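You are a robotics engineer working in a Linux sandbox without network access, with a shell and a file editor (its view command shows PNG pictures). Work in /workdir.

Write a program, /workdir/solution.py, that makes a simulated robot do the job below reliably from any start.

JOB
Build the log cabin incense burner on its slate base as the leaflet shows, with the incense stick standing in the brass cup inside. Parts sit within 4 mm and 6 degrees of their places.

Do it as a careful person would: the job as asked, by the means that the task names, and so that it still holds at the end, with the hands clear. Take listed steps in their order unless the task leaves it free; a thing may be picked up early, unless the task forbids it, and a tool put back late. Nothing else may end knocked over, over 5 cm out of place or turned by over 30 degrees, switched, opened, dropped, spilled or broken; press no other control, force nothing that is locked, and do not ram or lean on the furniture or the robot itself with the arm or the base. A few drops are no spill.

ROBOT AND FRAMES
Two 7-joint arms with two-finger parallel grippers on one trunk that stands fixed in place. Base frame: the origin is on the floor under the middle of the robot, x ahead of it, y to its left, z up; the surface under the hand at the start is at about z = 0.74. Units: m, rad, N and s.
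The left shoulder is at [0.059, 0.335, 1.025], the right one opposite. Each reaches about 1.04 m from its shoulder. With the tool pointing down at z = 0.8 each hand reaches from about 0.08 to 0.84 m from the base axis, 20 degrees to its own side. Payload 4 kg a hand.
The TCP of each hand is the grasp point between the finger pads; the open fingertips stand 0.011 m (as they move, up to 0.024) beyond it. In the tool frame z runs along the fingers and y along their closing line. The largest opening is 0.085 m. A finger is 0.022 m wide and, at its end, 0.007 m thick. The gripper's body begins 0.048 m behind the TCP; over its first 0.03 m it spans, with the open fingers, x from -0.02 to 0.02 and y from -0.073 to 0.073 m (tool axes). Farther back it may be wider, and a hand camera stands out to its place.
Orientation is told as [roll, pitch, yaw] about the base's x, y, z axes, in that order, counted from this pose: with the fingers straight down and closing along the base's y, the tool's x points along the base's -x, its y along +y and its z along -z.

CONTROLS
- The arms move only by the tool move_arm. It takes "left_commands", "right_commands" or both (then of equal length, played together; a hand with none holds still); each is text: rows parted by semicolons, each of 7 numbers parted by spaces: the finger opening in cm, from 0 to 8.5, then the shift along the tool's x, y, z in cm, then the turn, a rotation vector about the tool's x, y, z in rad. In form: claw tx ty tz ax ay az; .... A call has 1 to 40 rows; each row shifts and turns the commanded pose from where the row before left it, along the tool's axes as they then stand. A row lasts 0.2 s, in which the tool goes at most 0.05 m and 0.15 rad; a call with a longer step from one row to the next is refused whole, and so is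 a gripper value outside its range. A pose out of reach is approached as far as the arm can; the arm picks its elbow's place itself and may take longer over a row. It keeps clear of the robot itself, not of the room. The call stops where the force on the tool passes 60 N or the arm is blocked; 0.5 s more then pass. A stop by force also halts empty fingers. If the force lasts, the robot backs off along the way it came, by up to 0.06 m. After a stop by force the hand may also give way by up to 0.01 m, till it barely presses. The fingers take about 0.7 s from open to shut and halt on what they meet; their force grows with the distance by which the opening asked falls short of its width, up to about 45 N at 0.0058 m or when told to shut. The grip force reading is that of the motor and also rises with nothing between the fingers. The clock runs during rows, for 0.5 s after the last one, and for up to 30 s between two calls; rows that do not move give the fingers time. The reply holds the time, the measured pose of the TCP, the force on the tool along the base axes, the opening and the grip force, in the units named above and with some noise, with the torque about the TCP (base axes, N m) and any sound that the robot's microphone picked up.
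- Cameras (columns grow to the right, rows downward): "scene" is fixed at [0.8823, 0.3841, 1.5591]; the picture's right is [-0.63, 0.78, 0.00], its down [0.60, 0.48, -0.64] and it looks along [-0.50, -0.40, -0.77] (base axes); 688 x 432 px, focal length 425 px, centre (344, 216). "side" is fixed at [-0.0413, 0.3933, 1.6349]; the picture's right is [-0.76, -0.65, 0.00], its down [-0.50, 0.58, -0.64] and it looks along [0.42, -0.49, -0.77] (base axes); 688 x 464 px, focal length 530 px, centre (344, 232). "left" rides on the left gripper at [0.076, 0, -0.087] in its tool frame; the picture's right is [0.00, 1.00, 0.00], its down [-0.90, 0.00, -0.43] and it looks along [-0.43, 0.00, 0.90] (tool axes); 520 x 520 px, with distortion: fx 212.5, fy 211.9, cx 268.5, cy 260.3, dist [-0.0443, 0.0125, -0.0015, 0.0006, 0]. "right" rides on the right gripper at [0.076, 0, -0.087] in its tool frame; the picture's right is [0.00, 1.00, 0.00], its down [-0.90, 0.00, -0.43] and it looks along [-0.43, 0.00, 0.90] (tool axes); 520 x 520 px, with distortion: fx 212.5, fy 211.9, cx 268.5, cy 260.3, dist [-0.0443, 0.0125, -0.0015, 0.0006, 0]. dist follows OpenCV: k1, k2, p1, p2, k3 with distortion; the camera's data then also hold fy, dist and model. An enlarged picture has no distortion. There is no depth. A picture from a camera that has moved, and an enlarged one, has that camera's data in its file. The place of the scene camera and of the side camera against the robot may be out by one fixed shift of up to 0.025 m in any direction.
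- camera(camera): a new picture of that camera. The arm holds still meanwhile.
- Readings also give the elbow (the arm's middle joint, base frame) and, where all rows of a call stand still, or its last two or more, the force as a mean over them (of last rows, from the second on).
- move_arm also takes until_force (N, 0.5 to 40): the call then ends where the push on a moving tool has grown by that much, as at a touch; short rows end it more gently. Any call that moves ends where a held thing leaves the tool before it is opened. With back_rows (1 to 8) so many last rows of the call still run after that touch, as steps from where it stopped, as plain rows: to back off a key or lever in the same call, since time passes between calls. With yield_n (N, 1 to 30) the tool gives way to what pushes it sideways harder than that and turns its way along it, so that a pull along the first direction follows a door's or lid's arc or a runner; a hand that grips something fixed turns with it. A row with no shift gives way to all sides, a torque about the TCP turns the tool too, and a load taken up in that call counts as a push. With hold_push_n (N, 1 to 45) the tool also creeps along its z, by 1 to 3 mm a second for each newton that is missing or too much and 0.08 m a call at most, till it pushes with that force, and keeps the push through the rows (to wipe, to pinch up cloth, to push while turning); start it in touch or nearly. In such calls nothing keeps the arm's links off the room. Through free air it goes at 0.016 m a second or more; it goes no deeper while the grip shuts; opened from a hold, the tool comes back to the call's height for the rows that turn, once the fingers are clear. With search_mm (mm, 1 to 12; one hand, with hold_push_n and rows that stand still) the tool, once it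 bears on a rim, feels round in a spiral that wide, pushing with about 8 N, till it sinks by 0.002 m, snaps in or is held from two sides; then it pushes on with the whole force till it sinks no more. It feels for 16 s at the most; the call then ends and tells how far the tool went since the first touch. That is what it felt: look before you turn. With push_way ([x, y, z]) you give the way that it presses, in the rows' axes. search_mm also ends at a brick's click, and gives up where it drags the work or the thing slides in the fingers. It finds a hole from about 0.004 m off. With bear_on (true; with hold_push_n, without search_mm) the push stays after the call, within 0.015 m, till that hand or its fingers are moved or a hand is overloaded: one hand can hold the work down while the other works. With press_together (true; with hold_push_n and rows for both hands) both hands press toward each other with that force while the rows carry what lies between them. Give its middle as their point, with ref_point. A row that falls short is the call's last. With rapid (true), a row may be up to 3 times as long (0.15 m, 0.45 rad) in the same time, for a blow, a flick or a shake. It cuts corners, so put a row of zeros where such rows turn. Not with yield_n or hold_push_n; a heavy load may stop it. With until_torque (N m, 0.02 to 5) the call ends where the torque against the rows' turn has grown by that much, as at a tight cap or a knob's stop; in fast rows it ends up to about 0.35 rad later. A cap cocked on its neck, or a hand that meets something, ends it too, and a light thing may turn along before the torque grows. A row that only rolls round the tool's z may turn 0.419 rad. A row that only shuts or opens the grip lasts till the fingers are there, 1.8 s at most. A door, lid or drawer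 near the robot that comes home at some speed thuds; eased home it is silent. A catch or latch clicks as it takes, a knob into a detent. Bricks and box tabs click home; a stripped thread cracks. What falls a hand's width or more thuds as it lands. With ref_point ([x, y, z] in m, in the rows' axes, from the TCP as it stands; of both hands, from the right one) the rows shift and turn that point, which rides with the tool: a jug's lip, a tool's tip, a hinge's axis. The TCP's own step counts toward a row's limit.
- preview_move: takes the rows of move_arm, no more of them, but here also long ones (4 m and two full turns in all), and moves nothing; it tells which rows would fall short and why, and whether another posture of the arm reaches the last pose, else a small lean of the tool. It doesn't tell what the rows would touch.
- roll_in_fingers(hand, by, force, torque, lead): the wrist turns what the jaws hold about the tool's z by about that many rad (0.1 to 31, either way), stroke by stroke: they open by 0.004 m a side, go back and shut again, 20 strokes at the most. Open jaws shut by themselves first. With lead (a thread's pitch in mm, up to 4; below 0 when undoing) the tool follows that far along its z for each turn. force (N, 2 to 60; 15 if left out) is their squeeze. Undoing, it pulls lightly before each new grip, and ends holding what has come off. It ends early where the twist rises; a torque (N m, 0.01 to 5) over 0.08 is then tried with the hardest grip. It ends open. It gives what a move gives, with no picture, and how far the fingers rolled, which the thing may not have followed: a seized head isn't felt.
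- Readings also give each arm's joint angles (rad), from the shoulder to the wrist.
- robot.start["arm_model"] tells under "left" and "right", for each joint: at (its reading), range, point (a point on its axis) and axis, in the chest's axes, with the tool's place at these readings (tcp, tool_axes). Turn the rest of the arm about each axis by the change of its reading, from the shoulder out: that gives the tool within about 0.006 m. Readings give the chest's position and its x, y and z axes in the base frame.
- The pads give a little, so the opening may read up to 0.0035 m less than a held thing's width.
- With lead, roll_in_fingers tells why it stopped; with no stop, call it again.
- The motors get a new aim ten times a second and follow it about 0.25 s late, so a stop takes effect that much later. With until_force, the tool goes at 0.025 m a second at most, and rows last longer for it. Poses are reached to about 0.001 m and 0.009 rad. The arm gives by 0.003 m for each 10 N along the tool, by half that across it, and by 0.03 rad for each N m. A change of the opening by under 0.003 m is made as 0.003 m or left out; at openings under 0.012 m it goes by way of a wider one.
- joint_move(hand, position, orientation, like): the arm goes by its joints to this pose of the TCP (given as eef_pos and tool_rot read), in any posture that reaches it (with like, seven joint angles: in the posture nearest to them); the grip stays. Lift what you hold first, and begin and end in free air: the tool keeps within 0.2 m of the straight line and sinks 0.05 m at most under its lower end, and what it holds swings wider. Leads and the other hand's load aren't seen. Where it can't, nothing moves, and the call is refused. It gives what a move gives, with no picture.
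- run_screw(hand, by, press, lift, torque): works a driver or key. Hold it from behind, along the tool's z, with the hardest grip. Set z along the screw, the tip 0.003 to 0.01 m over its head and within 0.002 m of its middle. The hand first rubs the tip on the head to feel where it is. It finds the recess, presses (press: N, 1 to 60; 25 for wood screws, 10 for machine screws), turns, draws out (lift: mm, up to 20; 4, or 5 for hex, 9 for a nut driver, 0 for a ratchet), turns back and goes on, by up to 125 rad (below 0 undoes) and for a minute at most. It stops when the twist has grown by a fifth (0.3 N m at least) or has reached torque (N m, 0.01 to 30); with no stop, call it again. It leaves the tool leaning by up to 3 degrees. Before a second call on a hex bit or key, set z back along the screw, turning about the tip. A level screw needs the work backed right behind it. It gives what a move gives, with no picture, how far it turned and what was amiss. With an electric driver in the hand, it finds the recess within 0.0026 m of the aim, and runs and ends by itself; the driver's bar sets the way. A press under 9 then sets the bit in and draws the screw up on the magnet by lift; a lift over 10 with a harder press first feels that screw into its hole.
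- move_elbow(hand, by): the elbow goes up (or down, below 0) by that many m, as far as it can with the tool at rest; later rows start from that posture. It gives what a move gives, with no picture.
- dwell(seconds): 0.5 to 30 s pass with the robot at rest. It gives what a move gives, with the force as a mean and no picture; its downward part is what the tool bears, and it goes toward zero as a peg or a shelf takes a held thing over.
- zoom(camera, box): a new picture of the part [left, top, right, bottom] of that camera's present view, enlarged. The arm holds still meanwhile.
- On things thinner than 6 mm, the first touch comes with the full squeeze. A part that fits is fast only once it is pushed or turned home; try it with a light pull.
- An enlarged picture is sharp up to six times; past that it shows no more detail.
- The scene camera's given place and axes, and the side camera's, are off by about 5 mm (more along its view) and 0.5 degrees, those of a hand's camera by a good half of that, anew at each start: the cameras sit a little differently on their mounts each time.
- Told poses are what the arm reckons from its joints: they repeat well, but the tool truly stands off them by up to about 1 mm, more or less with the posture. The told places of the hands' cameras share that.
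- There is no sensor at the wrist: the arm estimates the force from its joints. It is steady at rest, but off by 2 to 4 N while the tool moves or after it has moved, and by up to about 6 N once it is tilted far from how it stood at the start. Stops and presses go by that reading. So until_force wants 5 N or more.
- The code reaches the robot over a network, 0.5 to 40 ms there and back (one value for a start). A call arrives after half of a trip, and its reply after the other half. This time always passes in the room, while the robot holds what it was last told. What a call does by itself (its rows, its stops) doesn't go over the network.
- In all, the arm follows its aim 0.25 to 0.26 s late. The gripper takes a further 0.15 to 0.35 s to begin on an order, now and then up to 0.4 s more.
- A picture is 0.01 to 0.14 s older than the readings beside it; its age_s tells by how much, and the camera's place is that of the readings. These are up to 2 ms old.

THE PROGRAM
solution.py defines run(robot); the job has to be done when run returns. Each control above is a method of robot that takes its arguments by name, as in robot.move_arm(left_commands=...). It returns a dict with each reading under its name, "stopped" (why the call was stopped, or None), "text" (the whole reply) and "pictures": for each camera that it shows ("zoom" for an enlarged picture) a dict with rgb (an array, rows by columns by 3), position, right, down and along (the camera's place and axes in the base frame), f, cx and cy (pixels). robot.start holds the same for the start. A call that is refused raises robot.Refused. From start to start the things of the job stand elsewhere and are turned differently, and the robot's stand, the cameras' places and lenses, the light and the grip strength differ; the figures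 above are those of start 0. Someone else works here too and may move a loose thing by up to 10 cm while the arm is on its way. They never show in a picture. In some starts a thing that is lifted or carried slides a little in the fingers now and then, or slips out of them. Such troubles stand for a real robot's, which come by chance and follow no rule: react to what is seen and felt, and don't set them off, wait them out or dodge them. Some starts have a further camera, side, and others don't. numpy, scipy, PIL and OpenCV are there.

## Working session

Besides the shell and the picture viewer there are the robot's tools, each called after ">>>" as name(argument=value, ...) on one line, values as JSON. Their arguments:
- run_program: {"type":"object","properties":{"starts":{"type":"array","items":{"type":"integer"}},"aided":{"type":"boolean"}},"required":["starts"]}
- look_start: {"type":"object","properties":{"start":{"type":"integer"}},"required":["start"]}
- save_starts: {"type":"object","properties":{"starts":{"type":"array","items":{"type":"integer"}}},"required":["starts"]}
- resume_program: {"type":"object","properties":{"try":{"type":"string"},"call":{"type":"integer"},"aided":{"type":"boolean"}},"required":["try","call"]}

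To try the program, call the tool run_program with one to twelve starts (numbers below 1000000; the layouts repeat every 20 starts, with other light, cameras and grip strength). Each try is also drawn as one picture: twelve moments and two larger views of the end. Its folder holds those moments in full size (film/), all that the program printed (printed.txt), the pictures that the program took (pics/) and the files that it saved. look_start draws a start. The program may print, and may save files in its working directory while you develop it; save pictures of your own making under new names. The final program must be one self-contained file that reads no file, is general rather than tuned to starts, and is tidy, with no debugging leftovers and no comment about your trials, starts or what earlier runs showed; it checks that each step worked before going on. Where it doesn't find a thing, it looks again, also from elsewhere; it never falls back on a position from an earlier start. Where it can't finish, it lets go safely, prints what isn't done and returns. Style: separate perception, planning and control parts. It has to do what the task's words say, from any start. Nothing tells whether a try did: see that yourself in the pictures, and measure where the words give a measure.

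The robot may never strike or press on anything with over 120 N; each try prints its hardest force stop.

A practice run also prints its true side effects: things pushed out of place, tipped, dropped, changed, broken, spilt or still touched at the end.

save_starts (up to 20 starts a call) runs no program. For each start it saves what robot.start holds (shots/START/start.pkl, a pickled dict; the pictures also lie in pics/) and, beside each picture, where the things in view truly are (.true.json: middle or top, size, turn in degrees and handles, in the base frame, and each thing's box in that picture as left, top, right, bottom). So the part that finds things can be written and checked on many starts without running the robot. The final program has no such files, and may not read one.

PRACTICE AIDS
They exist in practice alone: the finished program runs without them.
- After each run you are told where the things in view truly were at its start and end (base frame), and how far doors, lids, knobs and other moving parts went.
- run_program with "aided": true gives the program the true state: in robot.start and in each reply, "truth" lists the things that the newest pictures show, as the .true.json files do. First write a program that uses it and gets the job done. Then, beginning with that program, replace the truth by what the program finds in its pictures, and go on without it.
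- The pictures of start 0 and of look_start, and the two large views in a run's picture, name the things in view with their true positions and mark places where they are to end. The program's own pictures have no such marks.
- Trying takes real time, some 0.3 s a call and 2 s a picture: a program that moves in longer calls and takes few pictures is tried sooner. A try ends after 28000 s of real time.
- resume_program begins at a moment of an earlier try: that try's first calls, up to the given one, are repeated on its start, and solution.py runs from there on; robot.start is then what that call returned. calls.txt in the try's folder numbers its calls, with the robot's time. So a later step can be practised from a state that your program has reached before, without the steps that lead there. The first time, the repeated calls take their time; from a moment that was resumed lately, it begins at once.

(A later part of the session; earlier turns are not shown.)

```bash
cd /workdir; cat src/66_plan.py src/64_grips.py
```

```text
# ---------------------------------------------------------------------------
# Planning: where to take a part and where to put it
# ---------------------------------------------------------------------------

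# How steeply the fingers have to point down: when a grip is chosen, and at the least once the part is held.
STEEP_ENOUGH, STEEP_LIMIT = -0.6, -0.5
Pick = collections.namedtuple("Pick", "arm part grip opening cost")
Seat = collections.namedtuple("Seat", "slot place cost")


def pose_costs(arm, poses, steep=STEEP_ENOUGH):
    """How awkward a stack of tool poses is for the arm; those where it came to grief before cost more."""
    raised = poses.copy()
    raised[:, 2, 3] += 0.025
    across = np.maximum(-arm.sign * poses[:, 1, 3] - 0.1, 0)
    cost = np.maximum(arm.reach.strain(poses), arm.reach.strain(raised)) + (across / 0.2) ** 2
    cost += 0.15 * np.abs(arm.reach.posture(poses)[2] - arm.twist)
    for T in arm.setbacks:
        cost += 2 * (np.abs(poses - T) < [0.15, 0.15, 0.15, 0.02]).all((1, 2))
    return np.where(poses[:, 2, 2] < steep, cost, np.inf)


def cheapest(costs, surcharge, tolerance=0.0):
    """The index and total of the option that costs least with its surcharge, which is slow to reckon."""
    best, least = None, np.inf
    for k in np.argsort(costs):
        if costs[k] + tolerance >= least:
            break
        total = costs[k] + surcharge(k, least - costs[k])
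        if total < least:
            best, least = k, total
    return best, least


def plan_pick(scene, arms, parts, grips, onward, tolerance=0.0, least=CLEAR):
    """The easiest way to take one of the parts, or None. `onward(arm, load)` prices what follows."""
    takes = np.array([grip.take for grip in grips])
    options = list(itertools.product(arms, parts, grips))
    costs = []
    for arm, part in itertools.product(arms, parts):
        poses = part.pose @ takes
        leaning = 0 if part.rest == 0 else (1 + poses[:, 2, 2]) * 4
        costs.append(pose_costs(arm, poses) + [grip.cost for grip in grips] + leaning + 0.6 * arm.parked)
    clouds = {id(part): scene.cloud([part]) for part in parts}
    further, openings = {}, {}

    def surcharge(k, budget):
        arm, part, grip = options[k]
        key, shut = (arm, id(grip.load)), grip.load.width + grip.slack
        if further.get(key, 0) >= budget:
            return np.inf
        cost, openings[k] = min((penalty + crowding(part.pose @ grip.take, opening, clouds[id(part)], least), opening)
                                for opening, penalty in ((shut + GRASP_ROOM, 0.0), (shut + RELEASE_ROOM, 0.4)))
        if cost >= budget:
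            return np.inf
        if key not in further:
            further[key] = onward(arm, grip.load)
        return further[key] + cost

    best, cost = cheapest(np.concatenate(costs), surcharge, tolerance)
    return None if best is None else Pick(*options[best], openings[best], cost)


def plan_seat(scene, arm, load, slots, cloud, least=CLEAR):
    """The easiest way to put the load into one of the slots; its cost is infinite if there is none."""
    options = [(slot, slot.place @ S) for slot in slots for S in load.kind.symmetries]
    poses = scene.base @ np.array([place for _, place in options]) @ inverse(load.held)
    best, cost = cheapest(pose_costs(arm, poses),
                          lambda k, _: crowding(poses[k], load.width + RELEASE_ROOM, cloud, least))
    return Seat(*options[best or 0], cost)


def lies(load, rests, drop=0.0, steep=STEEP_LIMIT):
    """The poses in which the load can be let go, the hand staying off the table, from a height of `drop`
    at most; each with its rest's number and a cost, the best first."""
    options = [(number, load.kind.rests[number] @ S) for number in rests for S in load.kind.symmetries]
    poses = pose(TABLE_TOP * UP) @ np.array([lie for _, lie in options]) @ inverse(load.held)
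    heights = np.maximum(2 * MM - lowest(hand_solid(round((load.width + RELEASE_ROOM) / MM)), poses), 0)
    costs = 4 * (1 + poses[:, 2, 2]) + 300 * heights
    return [(options[k][0], shifted(options[k][1], heights[k] * UP), costs[k]) for k in np.argsort(costs)
            if poses[k, 2, 2] < steep and heights[k] <= drop]


def lie_cost(load, rests):
    return min((cost for _, _, cost in lies(load, rests, 0.0, STEEP_ENOUGH)), default=np.inf)


def upright_lies(load):
    return lies(load, [0], 0.002)


def on_table(scene, kind, places, margin):
    """For a stack of poses of a thing: whether it stays this far from the table's edges."""
    corners = places[:, :2, :3] @ kind.hull.points.T + places[:, :2, 3:]
    return (corners.min(2) > scene.table[0] + margin).all(1) & (corners.max(2) < scene.table[1] - margin).all(1)


def plan_landing(scene, arm, load):
    """A find that tells where on the free table to set the load down, upright if that can be; or None."""
    kind, cloud = load.kind, scene.cloud()
    spots = itertools.product(np.arange(0.24, 0.73, 0.03), np.arange(-0.45, 0.46, 0.03), range(0, 360, 30))
    spots = np.array([pose((x, y, TABLE_TOP)) @ about("z", heading) for x, y, heading in spots])
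    rests = range(len(kind.rests))
    for number, lie, _ in upright_lies(load)[:1] + lies(load, rests[1:])[:2] + lies(load, rests, 0.025)[:2]:
        places = spots @ lie
        poses = places @ inverse(load.held)
        costs = (pose_costs(arm, poses, STEEP_LIMIT) + 4 * np.linalg.norm(poses[:, :2, 3] - arm.tool[:2, 3], axis=1)
                 + 6 * np.linalg.norm(poses[:, :2, 3] - [0.45, 0], axis=1))
        if number and kind not in LOGS:
            costs += 2 * np.abs(poses[:, :2, 1] @ arm.tool[:2, 1])

        def surcharge(k, budget):
            gap = room(kind.hull, places[k], cloud, 0.05)
            cost = 60 * (0.05 - gap) if gap > 0.02 else np.inf
            return cost + crowding(poses[k], load.width + GRASP_ROOM, cloud, GRAZING) if cost < budget else np.inf

        best, _ = cheapest(np.where(on_table(scene, kind, places, 0.05), costs, np.inf), surcharge)
        if best is not None:
            return Find(kind, places[best], 1.0, number)
    return None


Push = collections.namedtuple("Push", "arm part start shift")


def plan_push(scene, arms, parts):
    """How to push one of the parts, with shut fingers, to where there is more room round it; or None."""
    pushes, costs = [], []
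    for part, quarter, length in itertools.product(parts, range(4), (0.05, 0.12)):
        cloud, points = scene.cloud([part]), apply(part.pose, part.kind.hull.points)
        middle = apply(part.pose, part.kind.solid.middle)
        axis = min(part.pose[:3, :3].T, key=lambda axis: abs(axis[2]))
        heading = np.arctan2(axis[1], axis[0]) + quarter * np.pi / 2
        way = turn(heading * UP)[:, 0]
        places = np.array([shifted(part.pose, share * length * way) for share in np.linspace(0, 1, 9)])
        gaps = [room(part.kind.solid, place, cloud) for place in places]
        before, after = (np.linalg.norm(cloud[:, :2] - (middle + s * way)[:2], axis=1).min() for s in (0, length))
        if min(gaps) < min(gaps[0], 0) - 2 * MM or not on_table(scene, part.kind, places[-1:], -0.005)[0]:
            continue
        spot = middle - (((middle - points) @ way).max() + 0.021) * way
        spot[2] = max(points[:, 2].min(), TABLE_TOP) + 0.005 + fingertip(0)
        for arm, facing in itertools.product(arms, np.arange(4) * np.pi / 2):
            start = pose(spot, tool_rotation(heading + facing))
            stroke = np.array([shifted(start, share * length * way) for share in np.linspace(0, 1, 7)])
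            pushes.append(Push(arm, part, start, (length + 0.008) * way))
            costs.append(pose_costs(arm, stroke).max() + 100 * (before - min(after, 0.05)) + 5 * length
                         + (np.inf if min(room(hand_solid(0), T, cloud) for T in stroke) < CLEAR else 0))
    best, _ = cheapest(np.array(costs), lambda k, _: crowding(pushes[k].start, 0, scene.cloud()))
    return None if best is None else pushes[best]


MEETINGS = np.array([pose((x, y, TABLE_TOP + z)) @ about("z", heading) for x, y, z, heading in itertools.product(
    (0.38, 0.46, 0.54, 0.62), (0, 0.1, -0.1, 0.2, -0.2), (0.15, 0.2), (0, 25, -25, 50, -50))])
Handover = collections.namedtuple("Handover", "grip pose cost")


def giving_grips(kind):
    return any_grips(kind, 15, PAD_SPOTS[:2])


@functools.cache
def taking_grips(kind):
    """The grips with which the part can be set down upright."""
    grips = [grip._replace(cost=grip.cost + lie_cost(grip.load, [0])) for grip in any_grips(kind, 15, PAD_SPOTS[:1])]
    return [grip for grip in grips if np.isfinite(grip.cost)]


def plan_handover(giver, taker, load, cloud):
    """The grip with which the other hand takes the load over, and the load's pose then; infinite cost if none."""
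    kind, holding, grips = load.kind, inverse(load.held), taking_grips(load.kind)
    takes = np.array([grip.take for grip in grips])
    downs = unit(takes[:, :3, 2] + holding[:3, 2])
    spans = takes[:, :3, 3] - holding[:3, 3] - taker.reach.hand * (takes[:, :3, 2] - holding[:3, 2])
    spans -= downs * (spans * downs).sum(1, keepdims=True)
    possible = (downs @ holding[:3, 2] > -STEEP_ENOUGH) & (np.linalg.norm(spans, axis=1) > 0.28)
    chosen = {}

    def surcharge(k, budget):
        across = taker.sign * unit(spans[k])
        places = MEETINGS @ pose(rotation=np.array([np.cross(downs[k], across), across, -downs[k]]))
        places = places @ pose(-kind.solid.middle)
        costs = pose_costs(giver, places @ holding) + pose_costs(taker, places @ takes[k])
        costs += 10 * (MEETINGS[:, 2, 3] - MEETINGS[0, 2, 3])
        hands = [(holding, load.width + RELEASE_ROOM), (takes[k], grips[k].load.width + GRASP_ROOM)]
        for (tool, opening), (other, gap) in itertools.permutations(hands):
            obstacle = Find(hand_kind(round(gap / MM)), places[0] @ other)
            if costs.min() >= budget or np.isinf(crowding(places[0] @ tool, opening, cloud_of([obstacle]), 6 * MM)):
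                return np.inf
        bodies = [(kind.hull, np.eye(4))] + [(hand_solid(round(opening / MM)), tool) for tool, opening in hands]

        def nearness(j, _):
            gap = min(room(solid, places[j] @ local, cloud, 0.1) for solid, local in bodies)
            return 20 * (0.1 - gap) if gap > 0.03 else np.inf

        best, cost = cheapest(costs, nearness)
        chosen[k] = places[best or 0]
        return cost

    best, cost = cheapest(np.where(possible, [grip.cost for grip in grips], np.inf), surcharge)
    return Handover(grips[best or 0], chosen.get(best), cost)


# ---------------------------------------------------------------------------
# Planning: ways to hold a part, and the room that the hand needs
# ---------------------------------------------------------------------------

# For an upright part: where the pads take it (mm), their turn from closing along y, the width
# there, and how far below that point the fingers may reach.
GRIP_SPOTS = {STICK: ((0, 0, 22), 0, 14, 9), SHORT_LOG: ((0, 0, 0), 0, 26, 8.5), LONG_LOG: ((0, 0, 0), 0, 26, 8.5),
              DOORWAY: ((0, 4, 46), 90, 37.8, 12), GABLE: ((0, 0, 40), 0, 26, 13), ROOF: ((0, 0, 68), 0, 32, 10),
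              CHIMNEY: ((0, 0, 20), 0, 32, 12)}
LEANS = (0, 12, -12, 24, -24, 36)
# How the tool may lean (degrees) or stand off (mm) sideways, along the fingers' closing line.
SIDEWAYS = ((0, 0), (0, 2.5), (0, -2.5), (5, 0), (-5, 0), (10, 0), (-10, 0), (16, 0), (-16, 0))

# For a part that lies anyhow: where it can be pinched (mm), along which of its axes, and the width there.
CLOSING = {"x": about("z", 90), "y": np.eye(4), "z": about("x", 90), "y+z": about("x", 45), "y-z": about("x", -45),
           "slope": about("x", 55.3)}
LOG_FLATS = (("y", 26), ("z", 26), ("y+z", 27.6), ("y-z", 27.6))
PINCHES = {STICK: [((0, 0, 21), "y", 14), ((0, 0, 15), "z", 30)],
           SHORT_LOG: [((x, 0, 0), *flats) for x in (0, 22, 68) for flats in LOG_FLATS],
           LONG_LOG: [((x, 0, 0), *flats) for x in (0, 22, 42, 88) for flats in LOG_FLATS],
           DOORWAY: [((0, 10.8, 40), "x", 37.8), ((0, 0, 8), "x", 44), ((0, 10.8, 40), "y", 8.1), ((0, 0, 8), "y", 30)],
           GABLE: [((x, 0, z), "y", 26) for x, z in ((0, 40), (0, 14), (32, 26), (48, 20))] + [((0, 0, 31.5), "z", 63)],
           ROOF: [((0, 0, 68), "y", 32), ((0, 0, 84), "x", 14)] + [((x, 71, 13.5), "slope", 5.2) for x in (-30, 0, 30)],
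           CHIMNEY: [((0, 0, 17), "y", 32), ((0, 0, 17), "z", 34)]}
# Where on the pad the pinch falls (mm from its middle line and from its tip), and what that costs.
PAD_SPOTS = ((0, 8.5, 0.0), (0, 4.5, 0.8), (7.5, 3.2, 1.5), (-7.5, 3.2, 1.5))
GRASP_ROOM, RELEASE_ROOM = 0.014, 0.008
CLEAR, GRAZING = 0.8 * MM, -1.0 * MM

Load = collections.namedtuple("Load", "kind held width")
Grip = collections.namedtuple("Grip", "load take slack cost")


def clear_of_part(kind, tool, width):
    return hand_solid(round(width + 8)).clearance(apply(inverse(tool), kind.skin)).min() > 1.5 * MM


@functools.cache
def upright_grips(kind):
    """Grips from the part's top. `take` is the tool's pose in the part's frame before the fingers shut;
    where the tool leans or stands off sideways, the part aligns itself as they shut."""
    spot, heading, width, depth = GRIP_SPOTS[kind]
    sideways = SIDEWAYS if kind in (GABLE, *LOGS) else SIDEWAYS[:1]
    grips = []
    for flip, lean in itertools.product((0, 180) if kind.folds == 1 else (0,), np.radians(LEANS)):
        pads = pose(np.array(spot) * MM, tool_rotation(np.radians(heading + flip)) @ turn((0, lean, 0)))
        behind = pose((0, 0, (depth - 11 * abs(np.sin(lean))) / np.cos(lean) * MM - fingertip(width * MM)))
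        if clear_of_part(kind, pads @ behind, width):
            load = Load(kind, inverse(pads @ behind), width * MM)
            for S, (side, aside) in itertools.product(kind.symmetries, sideways):
                cost = (lean / (0.3 if lean > 0 else 0.16)) ** 2 + (side / 4.6) ** 2 + 0.5 * abs(aside)
                take = S @ pads @ pose((0, aside * MM, 0)) @ about("x", side) @ behind
                grips.append(Grip(load, take, (0.05 if kind is GABLE else 0.01) * np.radians(abs(side)), cost))
    return grips


@functools.cache
def any_grips(kind, step=10, pad_spots=PAD_SPOTS):
    """Grips from all round the part, so many degrees apart."""
    grips = []
    for (spot, axis, width), flip, degrees, (aside, beyond, cost) in itertools.product(
            PINCHES[kind], (0, 180), range(0, 360, step), pad_spots):
        pads = pose(np.array(spot) * MM) @ CLOSING[axis] @ about("y", degrees) @ about("z", flip)
        tool = pads @ pose((aside * MM, 0, beyond * MM - fingertip(width * MM)))
        if clear_of_part(kind, tool, width):
            load = Load(kind, inverse(tool), width * MM)
            lever = abs(spot[0]) / 50
            grips += [Grip(load, S @ tool, 0.0, cost + lever) for S in kind.symmetries]
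    return grips


def room(solid, T, cloud, enough=0.03):
    """How far a solid at this pose stays from the points, up to what is enough."""
    points = apply(inverse(T), cloud)
    near = ((points > solid.low - enough) & (points < solid.high + enough)).all(1)
    return float(solid.clearance(points[near]).min(initial=enough))


def lowest(solid, T):
    """How high over the table the solid's lowest point is."""
    return (T[..., 2, :3] @ solid.points.T).min(-1) + T[..., 2, 3] - TABLE_TOP


def backed(T, rise):
    """The tool drawn back from a grip by this height, with the fingers staying in their planes."""
    way = UP - T[:3, 1] * T[2, 1]
    return shifted(T, rise * way / max(way[2], 0.5))


def crowding(T, opening, cloud, least=CLEAR):
    """What it costs that the hand comes near to things at this pose and on its way there."""
    hand = hand_solid(round(opening / MM))
    gap = 0.007 if lowest(hand, T) > least + MM else least
    for rise in (0, 0.02, 0.045):
        if gap > least:
            gap = min(gap, room(hand, backed(T, rise), cloud, 0.007))
    return 6 * (1 - gap / 0.007) ** 2 if gap > least else np.inf
```

```bash
cd /workdir; grep -n -i "chimney" runs/027_start81/trace.txt | cut -c1-400; cat runs/027_start81/printed.txt | tail -5; ls runs/027_start81 runs/027_start81/film
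```

```text
6:  55.6 #30 search 5s long log 0.98 [492 282 753] r0; short log 0.94 [509 -192 755] r0; short log 0.94 [529 -297 755] r0; gable 0.94 [698 237 771] r0; roof 0.93 [733 -380 786] r0; short log 0.88 [497 -505 753] r0; long log 0.82 [550 389 753] r0; long log 0.82 [630 274 753] r0; long log 0.82 [426 320 752] r0; doorway 0.78 [561 175 768] r0; gable 0.83 [821 312 770] r0; short log 0.78 [389 -229 752]
stopped: there is no way to take the chimney
not done: chimney
END t=394 real=782 cpu=53 calls=272
runs/027_start81:
calls.txt
film
film.png
log.pkl
pics
printed.txt
solution.py
trace.txt

runs/027_start81/film:
00_0s.png
01_24s.png
02_51s.png
03_85s.png
04_107s.png
05_127s.png
06_167s.png
07_199s.png
08_234s.png
09_278s.png
10_351s.png
11_394s.png
```

```bash
cd /workdir; cat src/75_lookout.py src/62_scene.py
```

```text
# ---------------------------------------------------------------------------
# Looking: keeps the scene up to date with the hands' cameras
# ---------------------------------------------------------------------------

SURVEY_HEIGHT, REVIEW_HEIGHT, CLOSE_HEIGHT = 0.43, 0.31, 0.24
REVIEW_REACH = 0.26
SURE, LIKELY, DOUBTFUL = 0.8, 0.55, 0.3
CABIN_DOUBT = np.array([0.01, 0.01, 0.0008, 0.002, 0.002, 0.1])
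ASKEW = np.array([0.003, 0.003, 0.0012, 0.03, 0.03, 0.06])
LOOSE_IN_HAND = np.array([0.008, 0.0006, 0.008, 0.02, 0.2, 0.02])
SUNK_IN_HAND = np.array([0.001, 0.0004, 0.008, 0.006, 0.012, 0.01])
FAST_IN_HAND = np.array([0.001, 0.0004, 0.0007, 0.006, 0.012, 0.01])
SLIDES = [(x, 0, z, 0, a, 0) for x, z, a in ((0.014, 0, 0), (-0.014, 0, 0), (0, 0.01, 0), (0, 0, 0.2), (0, 0, -0.2))]


def fit_with_retries(picture, kind, guess, others, frame, doubt, reaches, steps):
    """Fits a part; unless that is convincing, also from guesses moved by these steps in `frame`."""
    best = fit_shape([picture], kind.shape, guess, others, frame, doubt, reaches)
    for step in steps if best.score < 0.87 else ():
        moved = frame @ nudged(np.eye(4), np.array(step, float)) @ inverse(frame) @ guess
        fit = fit_shape([picture], kind.shape, moved, others, frame, doubt, reaches)
        if fit.score > best.score + 0.08:
            best = fit
    return best


class Lookout:
    """Decides from where to look, takes the pictures, and notes in the scene what they show."""

    def __init__(self, crew, scene):
        self.crew, self.scene = crew, scene

    def view(self, arm, spot, height, twist=0.0, lean=0.0, points=None):
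        """A picture from over a spot, or from as near to there as the hand gets."""
        arm.opening = WIDE_OPEN
        try:
            self.crew.travel(arm, view_pose(arm, spot, height, twist, lean))
        except Trouble:
            arm.back_off(settle=2)
        return arm.look(points, 0.025)

    def calibrate(self, arm):
        """Finds the base, and from several views of it the error of the camera's mount."""
        twist = np.sign(arm.twist)
        for x, y in ((0.45, 0.08), (0.55, -0.02), (0.45, 0.25), (0.45, 0.08)):
            first = self.view(arm, (x, y * arm.sign), SURVEY_HEIGHT, 1.8 * twist)
            arm.eye.white, arm.eye.error = table_colour(first), np.zeros(6)
            for base in search([first], Volume([first], WORK_AREA), [BASE]):
                self.scene.base = base.pose
                corners = apply(base.pose, BASE.hull.points)
                close = [self.view(arm, base.pose[:2, 3], CLOSE_HEIGHT, share * twist, lean, corners)
                         for share, lean in ((1.9, 0.0), (-1.5, 0.0), (0.0, 0.3))]
                fit = fit_shape([first, *close], BASE.shape, base.pose, eye=arm.eye, reaches=(14, 7, 3, 1.5, 1.2))
                if fit.score > SURE:
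                    self.scene.base = fit.pose
                    return first
        raise Stuck("the slate base was not found")

    def survey(self):
        """Finds the table's edges and all that stands on it."""
        scene, pictures = self.scene, []
        for arm in self.crew.arms:
            self.crew.use(arm)
            pictures.append(self.calibrate(arm))
            pictures += [self.view(arm, (x, y * arm.sign), SURVEY_HEIGHT, lean=lean)
                         for x, y, lean in ((0.68, 0.1, 0.25), (0.68, 0.4, 0.2), (0.44, 0.42, 0.0))]
        leaflet = search(pictures, Volume(pictures, WORK_AREA), [LEAFLET], scene.finds())
        scene.table = Volume(pictures, WORK_AREA, leaflet).table_outline()
        for arm in self.crew.arms:
            arm.eye.table = scene.table
        scene.loose = leaflet + search(pictures, Volume(pictures, WORK_AREA, leaflet), PARTS, scene.finds() + leaflet)

    def look_over(self, spot=None):
        """Looks closely round a spot, and then all over the table as long as a part is missing."""
        spots = [np.array(p) for p in itertools.product((0.38, 0.62), (0, 0.26, -0.26, 0.5, -0.5))]
        if spot is not None:
            self.review(spot)
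            spots.sort(key=lambda other: np.linalg.norm(other - spot))
        for other in spots:
            if self.scene.missing():
                self.review(other)

    def review(self, spot):
        """Makes sure of everything near a spot, from four sides."""
        scene, arm = self.scene, self.crew.arm_for(spot)
        out = unit(spot - arm.reach.shoulder[:2])
        pictures = [self.view(arm, spot + ahead * out + aside * out[::-1] * [-1, 1], REVIEW_HEIGHT)
                    for ahead, aside in ((-0.04, 0.0), (0.05, 0.12), (0.14, 0.0), (0.05, -0.12))]
        area = np.array([spot - REVIEW_REACH, spot + REVIEW_REACH])

        def near(T):
            return np.linalg.norm(T[:2, 3] - spot) < REVIEW_REACH - 0.04

        doubted = []
        if near(scene.base):
            self.find_cabin(pictures, area)
            for slot in scene.exposed():
                scene.built.remove(slot)
                doubted.append(Find(slot.kind, scene.base @ slot.place, rest=None))
        doubted += [find for find in scene.loose if find.kind in PARTS and near(find.pose)]
        for find in doubted:
            scene.remove(find)
        moved = self.confirm(pictures, doubted)
        for kind in scene.missing():
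            while kind in scene.missing():
                guesses = search_stray(pictures, kind, scene.finds(), area)
                if not guesses or guesses[0].score < DOUBTFUL or not self.inspect(guesses[0], LIKELY, moved):
                    break
        for find in moved:
            if find.kind in scene.missing() and not any(clash(find, other) for other in scene.finds()):
                if self.confirm(pictures, [find]):
                    self.inspect(find, 0.4, [other for other in moved if other is not find])

    def confirm(self, pictures, finds):
        """Notes those of the finds that show where they were, or are hidden there; gives the others."""
        believed, moved = self.scene.finds() + finds, []
        for find in finds:
            if unmoved(pictures, find, [other for other in believed if other is not find]):
                self.scene.add(find)
            else:
                moved.append(find)
        return moved

    def find_cabin(self, pictures, area):
        """Fits the cabin where it is believed to be and, if it does not show there, searches the area."""
        scene = self.scene

        def fitted(guess):
            return fit_shape(best_views(pictures, BASE, guess, 4), scene.cabin(), guess, reaches=(10, 4, 2))

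        fit = fitted(scene.base)
        if fit.score < LIKELY:
            fit = max([fit, *map(fitted, Volume(pictures, area).matches(BASE, 8))], key=lambda fit: fit.score)
        if fit.score > DOUBTFUL:
            scene.base = fit.pose

    def inspect(self, guess, least, doubted=()):
        """Looks closely at a part from three sides, and notes it if it shows this well."""
        scene, kind = self.scene, guess.kind
        spot = apply(guess.pose, kind.solid.middle)[:2]
        arm, corners = self.crew.arm_for(spot), apply(guess.pose, kind.hull.points)
        bearing = np.arctan2(*(spot - arm.reach.shoulder[:2])[::-1])
        twist = wrap(2 * (bearing - np.arctan2(guess.pose[1, 0], guess.pose[0, 0]))) / 2 if kind in LOGS else 0.0
        ahead, aside = turn((bearing - twist) * UP)[:2, :2].T
        pictures = [self.view(arm, spot + 0.05 * ahead + shift * aside, REVIEW_HEIGHT, twist, points=corners)
                    for shift in (0.18, 0.0, -0.18)]
        area = spot + np.array([[-1], [1]]) * (kind.solid.radius + 0.04)
        guesses = [guess, *search_stray(pictures, kind, scene.finds(), area)[:3]]
        find = explain(pictures, kind, [guess.pose for guess in guesses], scene.finds(), scene.places(kind), doubted)
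        if find.score > least:
            scene.add(find)
        return find.score > least

    def sight(self, arm, part, others):
        """A part as the arm's camera sees it now; None if it does not lie about as believed."""
        kind = part.kind
        picture = arm.look(apply(part.pose, kind.hull.points), 0.02)
        frame = pose(apply(part.pose, kind.solid.middle))
        steps = [np.r_[shift * part.pose[:3, 0], 0, 0, 0] for shift in both(0.015)] if kind in LOGS else ()
        fit = fit_with_retries(picture, kind, part.pose, solids(others), frame,
                               ASKEW if part.rest is None else ON_TABLE, (7, 3, 1.2), steps)
        seen = part._replace(pose=fit.pose)
        same = angle(fit.pose, part.pose) < 0.5 and length_credit([picture], seen, others)
        return seen if same and fit.score > min(0.6, 0.75 * part.score) else None

    def sight_load(self, arm):
        """Sees where the part sits in the hand: as before, sunk a little, or moved anyhow between the
        pads, whichever is the least change that fits. Tells whether it was made out."""
        kind, others = arm.load.kind, solids(self.scene.finds() + self.crew.other(arm).finds()[:1])
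        picture = arm.look(apply(arm.tool @ arm.load.held, kind.hull.points), 0.015)
        tool = arm.tool
        believed = tool @ arm.load.held
        down = unit(tool[2, 1] * tool[:3, 1] - UP)
        frame = pose(tool[:3, 3], np.c_[np.cross(tool[:3, 1], down), tool[:3, 1], down])
        fits = [fit_shape([picture], kind.shape, believed, others, frame, FAST_IN_HAND, (2.5, 1.2)),
                fit_shape([picture], kind.shape, believed, others, frame, SUNK_IN_HAND, (8, 3, 1.2)),
                fit_with_retries(picture, kind, believed, others, frame, LOOSE_IN_HAND, (8, 3, 1.2), SLIDES)]
        fit = fits[np.argmin([(1.2 - fit.score) * penalty for fit, penalty in zip(fits, (1.0, 1.08, 1.25))])]
        if fit.score > DOUBTFUL:
            arm.load = arm.load._replace(held=inverse(tool) @ fit.pose)
        return fit.score > DOUBTFUL

    def follow_cabin(self, arm, newcomers):
        """Takes a picture of the cabin and corrects its pose if it shows well; gives the picture and the fit."""
        scene = self.scene
        picture = arm.look(apply(scene.base, BASE.hull.points), 0.03)
        guide, rest = scene.guide()
        others = [*solids(newcomers + scene.loose), *((solid, scene.base @ place) for solid, place in rest)]
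        fit = fit_shape([picture], guide, scene.base, others, doubt=CABIN_DOUBT, reaches=(6, 2.5, 1.2))
        if fit.score > LIKELY and fit.doubt[:2].max() < 0.5 * MM:
            scene.base = fit.pose
        return picture, fit

    def sight_cabin(self, arm):
        """Sees where the cabin stands, as far as it shows past the load."""
        _, fit = self.follow_cabin(arm, arm.finds()[1:])
        if fit.seen > 40 and fit.score < 0.45:
            raise Trouble("the cabin is not where it was", self.scene.base[:3, 3])

    def sits(self, arm, slot):
        """Whether a part that has just been let go shows in its slot; one that is hidden passes."""
        scene, kind = self.scene, slot.kind
        picture, _ = self.follow_cabin(arm, [Find(kind, scene.base @ slot.place)])
        place = scene.base @ slot.place
        if refit([picture], kind, place, scene.finds(), SEAT_PLAY, (2,)).seen < 10:
            return True
        best = explain([picture], kind, [place], scene.finds(), [place])
        return best.score > 0.45 and kind.mismatch(best.pose, place) < SEATED


# ---------------------------------------------------------------------------
# Planning: the leaflet's steps and the state of the table
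# ---------------------------------------------------------------------------

SEATED = 0.0035


class Slot:
    """A part's place on the base, and the offset from which it is let down (mm, degrees)."""

    def __init__(self, kind, x, y, z, turned=0, entry=(0, 0, 20)):
        self.kind = kind
        self.place = pose(np.array([x, y, z]) * MM) @ about("z", turned)
        self.entry = np.array(entry) * MM


def course(number):
    height = SLATE_TOP + number * COURSE
    if number % 2:
        return [Slot(SHORT_LOG, x, 0, height, 90) for x in both(SHORT_WALL)]
    return [Slot(LONG_LOG, 0, y, height) for y in both(LONG_WALL)]


STEPS = [[Slot(STICK, 0, 0, 18.5, entry=(0, 0, 15))],
         course(1), course(2), course(3), course(4),
         [Slot(DOORWAY, 0, -80.7, SLATE_TOP, entry=(0, -3, 12))],
         [Slot(GABLE, x, 0, SLATE_TOP + 4 * COURSE, 90) for x in both(SHORT_WALL)],
         [Slot(ROOF, 0, 0, EAVES, entry=(0, 0, 22))],
         [Slot(CHIMNEY, 0, 0, EAVES + 78)]]
SLOTS = [slot for step in STEPS for slot in step]


def cloud_of(finds):
    return np.vstack([np.empty((0, 3))] + [apply(find.pose, find.kind.skin) for find in finds])


class Scene:
    """What is believed to stand where."""

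    def __init__(self):
        self.table = WORK_AREA
        self.base = None
        self.built = []
        self.loose = []

    def cabin(self):
        """The base and what is built on it, as one rigid shape."""
        return BASE.shape + [(slot.kind.solid, slot.place) for slot in self.built]

    def guide(self):
        """The shape by which the next part is aimed, and the rest of the cabin. As the roof can slide along
        its ridge, it is aimed by the slate alone, and the chimney by the roof alone."""
        cabin, kinds = self.cabin(), [slot.kind for slot in self.open_slots()]
        only = BASE if ROOF in kinds else ROOF if CHIMNEY in kinds else None
        if only is None:
            return cabin, []
        return ([piece for piece in cabin if piece[0] is only.solid],
                [piece for piece in cabin if piece[0] is not only.solid])

    def finds(self, without=()):
        cabin = [] if self.base is None else [Find(BASE, self.base)]
        cabin += [Find(slot.kind, self.base @ slot.place) for slot in self.built]
        return cabin + [find for find in self.loose if not any(find is other for other in without)]

    def cloud(self, without=()):
        return cloud_of(self.finds(without))

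    def add(self, find):
        """Notes a find: as built if it sits in a slot, else as loose."""
        seats = [slot for slot in SLOTS
                 if slot.kind is find.kind and find.kind.mismatch(self.base @ slot.place, find.pose) < SEATED]
        if not seats:
            self.loose.append(find)
        elif seats[0] not in self.built:
            self.built.append(seats[0])

    def remove(self, find):
        self.loose = [other for other in self.loose if other is not find]

    def loose_of(self, kind):
        return [find for find in self.loose if find.kind is kind]

    def missing(self):
        """The kinds of which a part is not accounted for."""
        kinds = [thing.kind for thing in self.built + self.loose]
        return [kind for kind in PARTS if kinds.count(kind) < kind.count]

    def open_slots(self):
        """The empty slots of the first step that is not done."""
        steps = ([slot for slot in step if slot not in self.built] for step in STEPS)
        return next((step for step in steps if step), [])

    def places(self, kind):
        """Where parts of this kind are still to go."""
        return [self.base @ slot.place for slot in SLOTS if slot.kind is kind and slot not in self.built]

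    def exposed(self):
        """The built parts that nothing holds down or hides."""
        def covers(upper, lower):
            if upper.kind is ROOF:
                return lower.kind not in (ROOF, CHIMNEY)
            higher = upper.kind is GABLE or upper.kind in LOGS and upper.place[2, 3] > lower.place[2, 3]
            return higher and lower.kind in LOGS
        return [slot for slot in self.built if not any(covers(other, slot) for other in self.built)]

    def in_the_way(self):
        """The loose parts that lie on the base or lean on the cabin, the highest first."""
        def over_base(find):
            flat = apply(inverse(self.base) @ find.pose, find.kind.skin)[:, :2]
            return ((flat > BASE.solid.low[:2]) & (flat < BASE.solid.high[:2])).all(1).any()
        strays = [find for find in self.loose if find.rest is None and over_base(find)]
        return sorted(strays, key=lambda find: -apply(find.pose, find.kind.solid.middle)[2])
```

```bash
cd /workdir; cat x_trace.py; sed -n 6p runs/027_start81/trace.txt; cat bench2.py | head -60
```

```text
import traceback
TRACE = open('trace.txt', 'w')
def say(*a): TRACE.write('%6.1f #%d ' % (LOG.now, len(LOG.log) - 1) + ' '.join(str(x) for x in a) + '\n'); TRACE.flush()
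def v(a, k=1000, n=1): return '[' + ' '.join('%.*f' % (n, x * k) for x in np.ravel(a)) + ']'
KN = {id(k.solid): k.name for k in (BASE, LEAFLET, *PARTS)}
def fs(f): return 'none' if f is None else '%s %.2f %s r%s%s;' % (f.kind.name, f.score, v(apply(f.pose, f.kind.solid.middle), n=0), f.rest, '' if f.rest == 0 else ' up' + v(f.pose[2, :3], 1, 2))
QUIET = 0
def traced(owner, name, before=None, after=None, quiet=False):
    old = owner[name] if isinstance(owner, dict) else getattr(owner, name)
    def new(*a, **k):
        global QUIET
        if before: before(*a, **k)
        QUIET += quiet; t = time.process_time()
        try: r = old(*a, **k)
        finally: QUIET -= quiet
        if after: after(r, time.process_time() - t, *a, **k)
        return r
    if isinstance(owner, dict): owner[name] = new
    else: setattr(owner, name, new)
G = globals()
def _fit(f, dt, pictures, shape, guess, others=(), frame=None, doubt=None, reaches=None, eye=None):
    if QUIET or 'step' in sys._getframe(2).f_locals and f.score < 0.8 or reaches == (2,): return
    F = (pose() if frame is None else frame)[:3, :3]; c = shape[0][0].middle
    say('   fit', sys._getframe(2).f_code.co_name[:12], KN.get(id(shape[0][0])), 's%.2f n%.0f' % (f.score, f.seen), 'd', v(F.T @ (apply(f.pose, c) - apply(guess, c))), v(F.T @ turn_vector(f.pose[:3, :3] @ guess[:3, :3].T), 57.3), *(['eye', v(eye.error)] if eye else []))
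import sys
traced(G, 'fit_shape', after=_fit)
traced(G, 'search', quiet=True, after=lambda r, dt, *a, **k: say('search %.0fs' % dt, *map(fs, r)))
traced(G, 'search_stray', quiet=True, after=lambda r, dt, p, kind, *a: say('   stray %.0fs' % dt, kind.name, '->', fs(r[0] if r else None)))
def _unmoved(r, dt, p, find, others): r or say('   MOVED', fs(find))
traced(G, 'unmoved', quiet=True, after=_unmoved)
def nearest(kind, T):
    c = apply(T, kind.solid.middle); ts = [t for t in LOG.truth or [] if t['name'].split()[-1] == kind.name.split()[-1]]
    t = min(ts, key=lambda t: np.linalg.norm(np.array(t['centre']) - c), default=None)
    return t and '%s %s y%s t%s' % (t['name'].split()[0], v(t['centre'], n=0), t.get('yaw'), t.get('tilt'))
traced(Lookout, 'inspect', after=lambda r, dt, s, g, *a: say('INSPECT %.0fs' % dt, r, fs(LAST[0]), 'TRUE', nearest(g.kind, LAST[0].pose)))
LAST = [None]
traced(Builder, 'hand_over', before=lambda s, g: say('HANDOVER from', g.side), after=lambda r, dt, s, g: say('handed to', r.side, v(r.tool[:3, 3], n=0), v(r.tool[:3, 2], 1, 2)))
traced(G, 'explain', quiet=True, after=lambda r, dt, *a: (LAST.__setitem__(0, r), QUIET or say('   explain', fs(r))))
MOST_SETBACKS = 9
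traced(G, 'plan_pick', after=lambda p, dt, sc, arms, parts, grips, on, **k: say('PICK %.0fs' % dt, *((p.arm.side, fs(p.part), 'of %d' % len(grips), 'z', v((p.part.pose @ p.grip.take)[:3, 2], 1, 2), 'open %.0f cost %.1f' % (p.opening * 1000, p.cost)) if p else ['none', len(grips)])))
traced(G, 'plan_landing', after=lambda r, dt, *a: say('LANDING %.0fs' % dt, fs(r)))
def truths(spot): return ['%s %s y%s t%s' % (t['name'].split()[0] + t['name'].split()[-1], v(t['centre'], n=0), t.get('yaw'), t.get('tilt')) for t in LOG.truth or [] if np.hypot(*(np.array(t['centre'][:2]) - spot)) < 0.25 and (t.get('tilt') or t['name'] == WATCH)]
WATCH = None
traced(Lookout, 'review', before=lambda s, spot: say('REVIEW', v(spot, n=0)), after=lambda r, dt, s, spot: say('reviewed %.0fs' % dt, 'built', len(s.scene.built), 'missing', [k.name for k in s.scene.missing()], *[fs(f) for f in s.scene.loose if f.rest != 0]))
def _move(ok, dt, self, path, *a, **k):
    if not ok or 'until_force' in k or distance(self.tool, path[-1]) > 0.004:
        say('  move', self.side, ok, (self.stopped or '')[:90], 'left', v(path[-1][:3, 3] - self.tool[:3, 3]), '%.1fdeg' % np.degrees(angle(self.tool, path[-1])), 'F', v(self.force, 1), 'gap %.1f sq %.0f' % (self.gap * 1000, self.squeeze))
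traced(Arm, 'move', after=_move)
GRASPED = [0, 0]
def _grasp(r, dt, self, load): GRASPED[:] = LOG.now, GRASPED[1] + 1; say('  grasp #%d gap %.1f sq %.0f' % (GRASPED[1], self.gap * 1000, self.squeeze))
traced(Arm, 'grasp', after=_grasp)
def _trouble(self, what, spot):
    last = LOG.log[-1][2]
    say('TROUBLE', what, v(spot, n=0), '%.1fs after grasp' % (LOG.now - GRASPED[0]), [l[:70] for l in last.get('text', '').split('\n') if 'stop' in l or 'sound' in l or 'hear' in l])
traced(Trouble, '__init__', before=_trouble)
_main = main
def main(robot):
    try: _main(robot)
    except Exception: say(traceback.format_exc()); print(traceback.format_exc()[-400:])
traced(G, 'plan_push', after=lambda p, dt, *a: say('PUSH', p and (p.arm.side, fs(p.part), v(p.shift, n=0))))

traced(Arm, 'read', after=lambda r, dt, s, reply: vars(s).update(squeeze=reply[s.side + '_grasp_force'], force=np.array(reply[s.side + '_ft_force'])))

traced(Arm, 'unwind', before=lambda s: say('UNWIND', s.side, v(LOG.log[-1][2].get(s.side + '_joint angles', [0]), 1, 2)), after=lambda r, dt, s: say('unwound', LOG.log[-1][0], v(LOG.log[-1][2].get(s.side + '_joint angles', [0]), 1, 2), LOG.log[-1][2].get('stopped')))
  55.6 #30 search 5s long log 0.98 [492 282 753] r0; short log 0.94 [509 -192 755] r0; short log 0.94 [529 -297 755] r0; gable 0.94 [698 237 771] r0; roof 0.93 [733 -380 786] r0; short log 0.88 [497 -505 753] r0; long log 0.82 [550 389 753] r0; long log 0.82 [630 274 753] r0; long log 0.82 [426 320 752] r0; doorway 0.78 [561 175 768] r0; gable 0.83 [821 312 770] r0; short log 0.78 [389 -229 752] r0; chimney 0.67 [1029 -457 757] r0; incense stick 0.75 [674 -229 755] r0;
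from dev import *
def load(run,calls):
    """pictures of these log calls, with eyes calibrated as the program would; L is the whole log (pictures undecoded)"""
    L=pickle.load(open(f'runs/{run}/log.pkl','rb')); st=L[0][2]
    eyes={s:Eye(st['pictures'][s],toolof(st,s)) for s in('left','right')}; P={}; seen={}
    for i,(n,k,r) in enumerate(L):
        if 'time_s' in r: last=r
        if i<=31:
            for t in r.get('truth') or []: seen[(t['name'],tuple(t['centre']))]=t
        if n=='zoom':
            s=k['camera']; d=r['pictures']['zoom']; eyes[s].compare(d,toolof(last,s))
            if i<=31 or i in calls:
                P[i]=p=Picture({**d,'rgb':cv2.imdecode(d['rgb'],1)},eyes[s],last[s+'_finger_gap']); p.side=s; p.call=i; p.truth=r.get('truth')
    truth=true_finds(seen.values()); tb=[t for t in truth if t.kind is BASE][0].pose; W=[]
    for s,e in eyes.items():
        mine=[p for p in P.values() if p.side==s][:7]; e.white=table_colour(mine[0])
        f=fit_shape(mine[:4],BASE.shape,tb,eye=e,reaches=(14,7,3,1.5,1.2)); W+=[mine[0]]+mine[4:]
    tab=Volume(W,WORK_AREA,[t for t in truth if t.kind is LEAFLET]).table_outline()
    for e in eyes.values(): e.table=tab
    return L,P,W,truth,Find(BASE,f.pose)
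```

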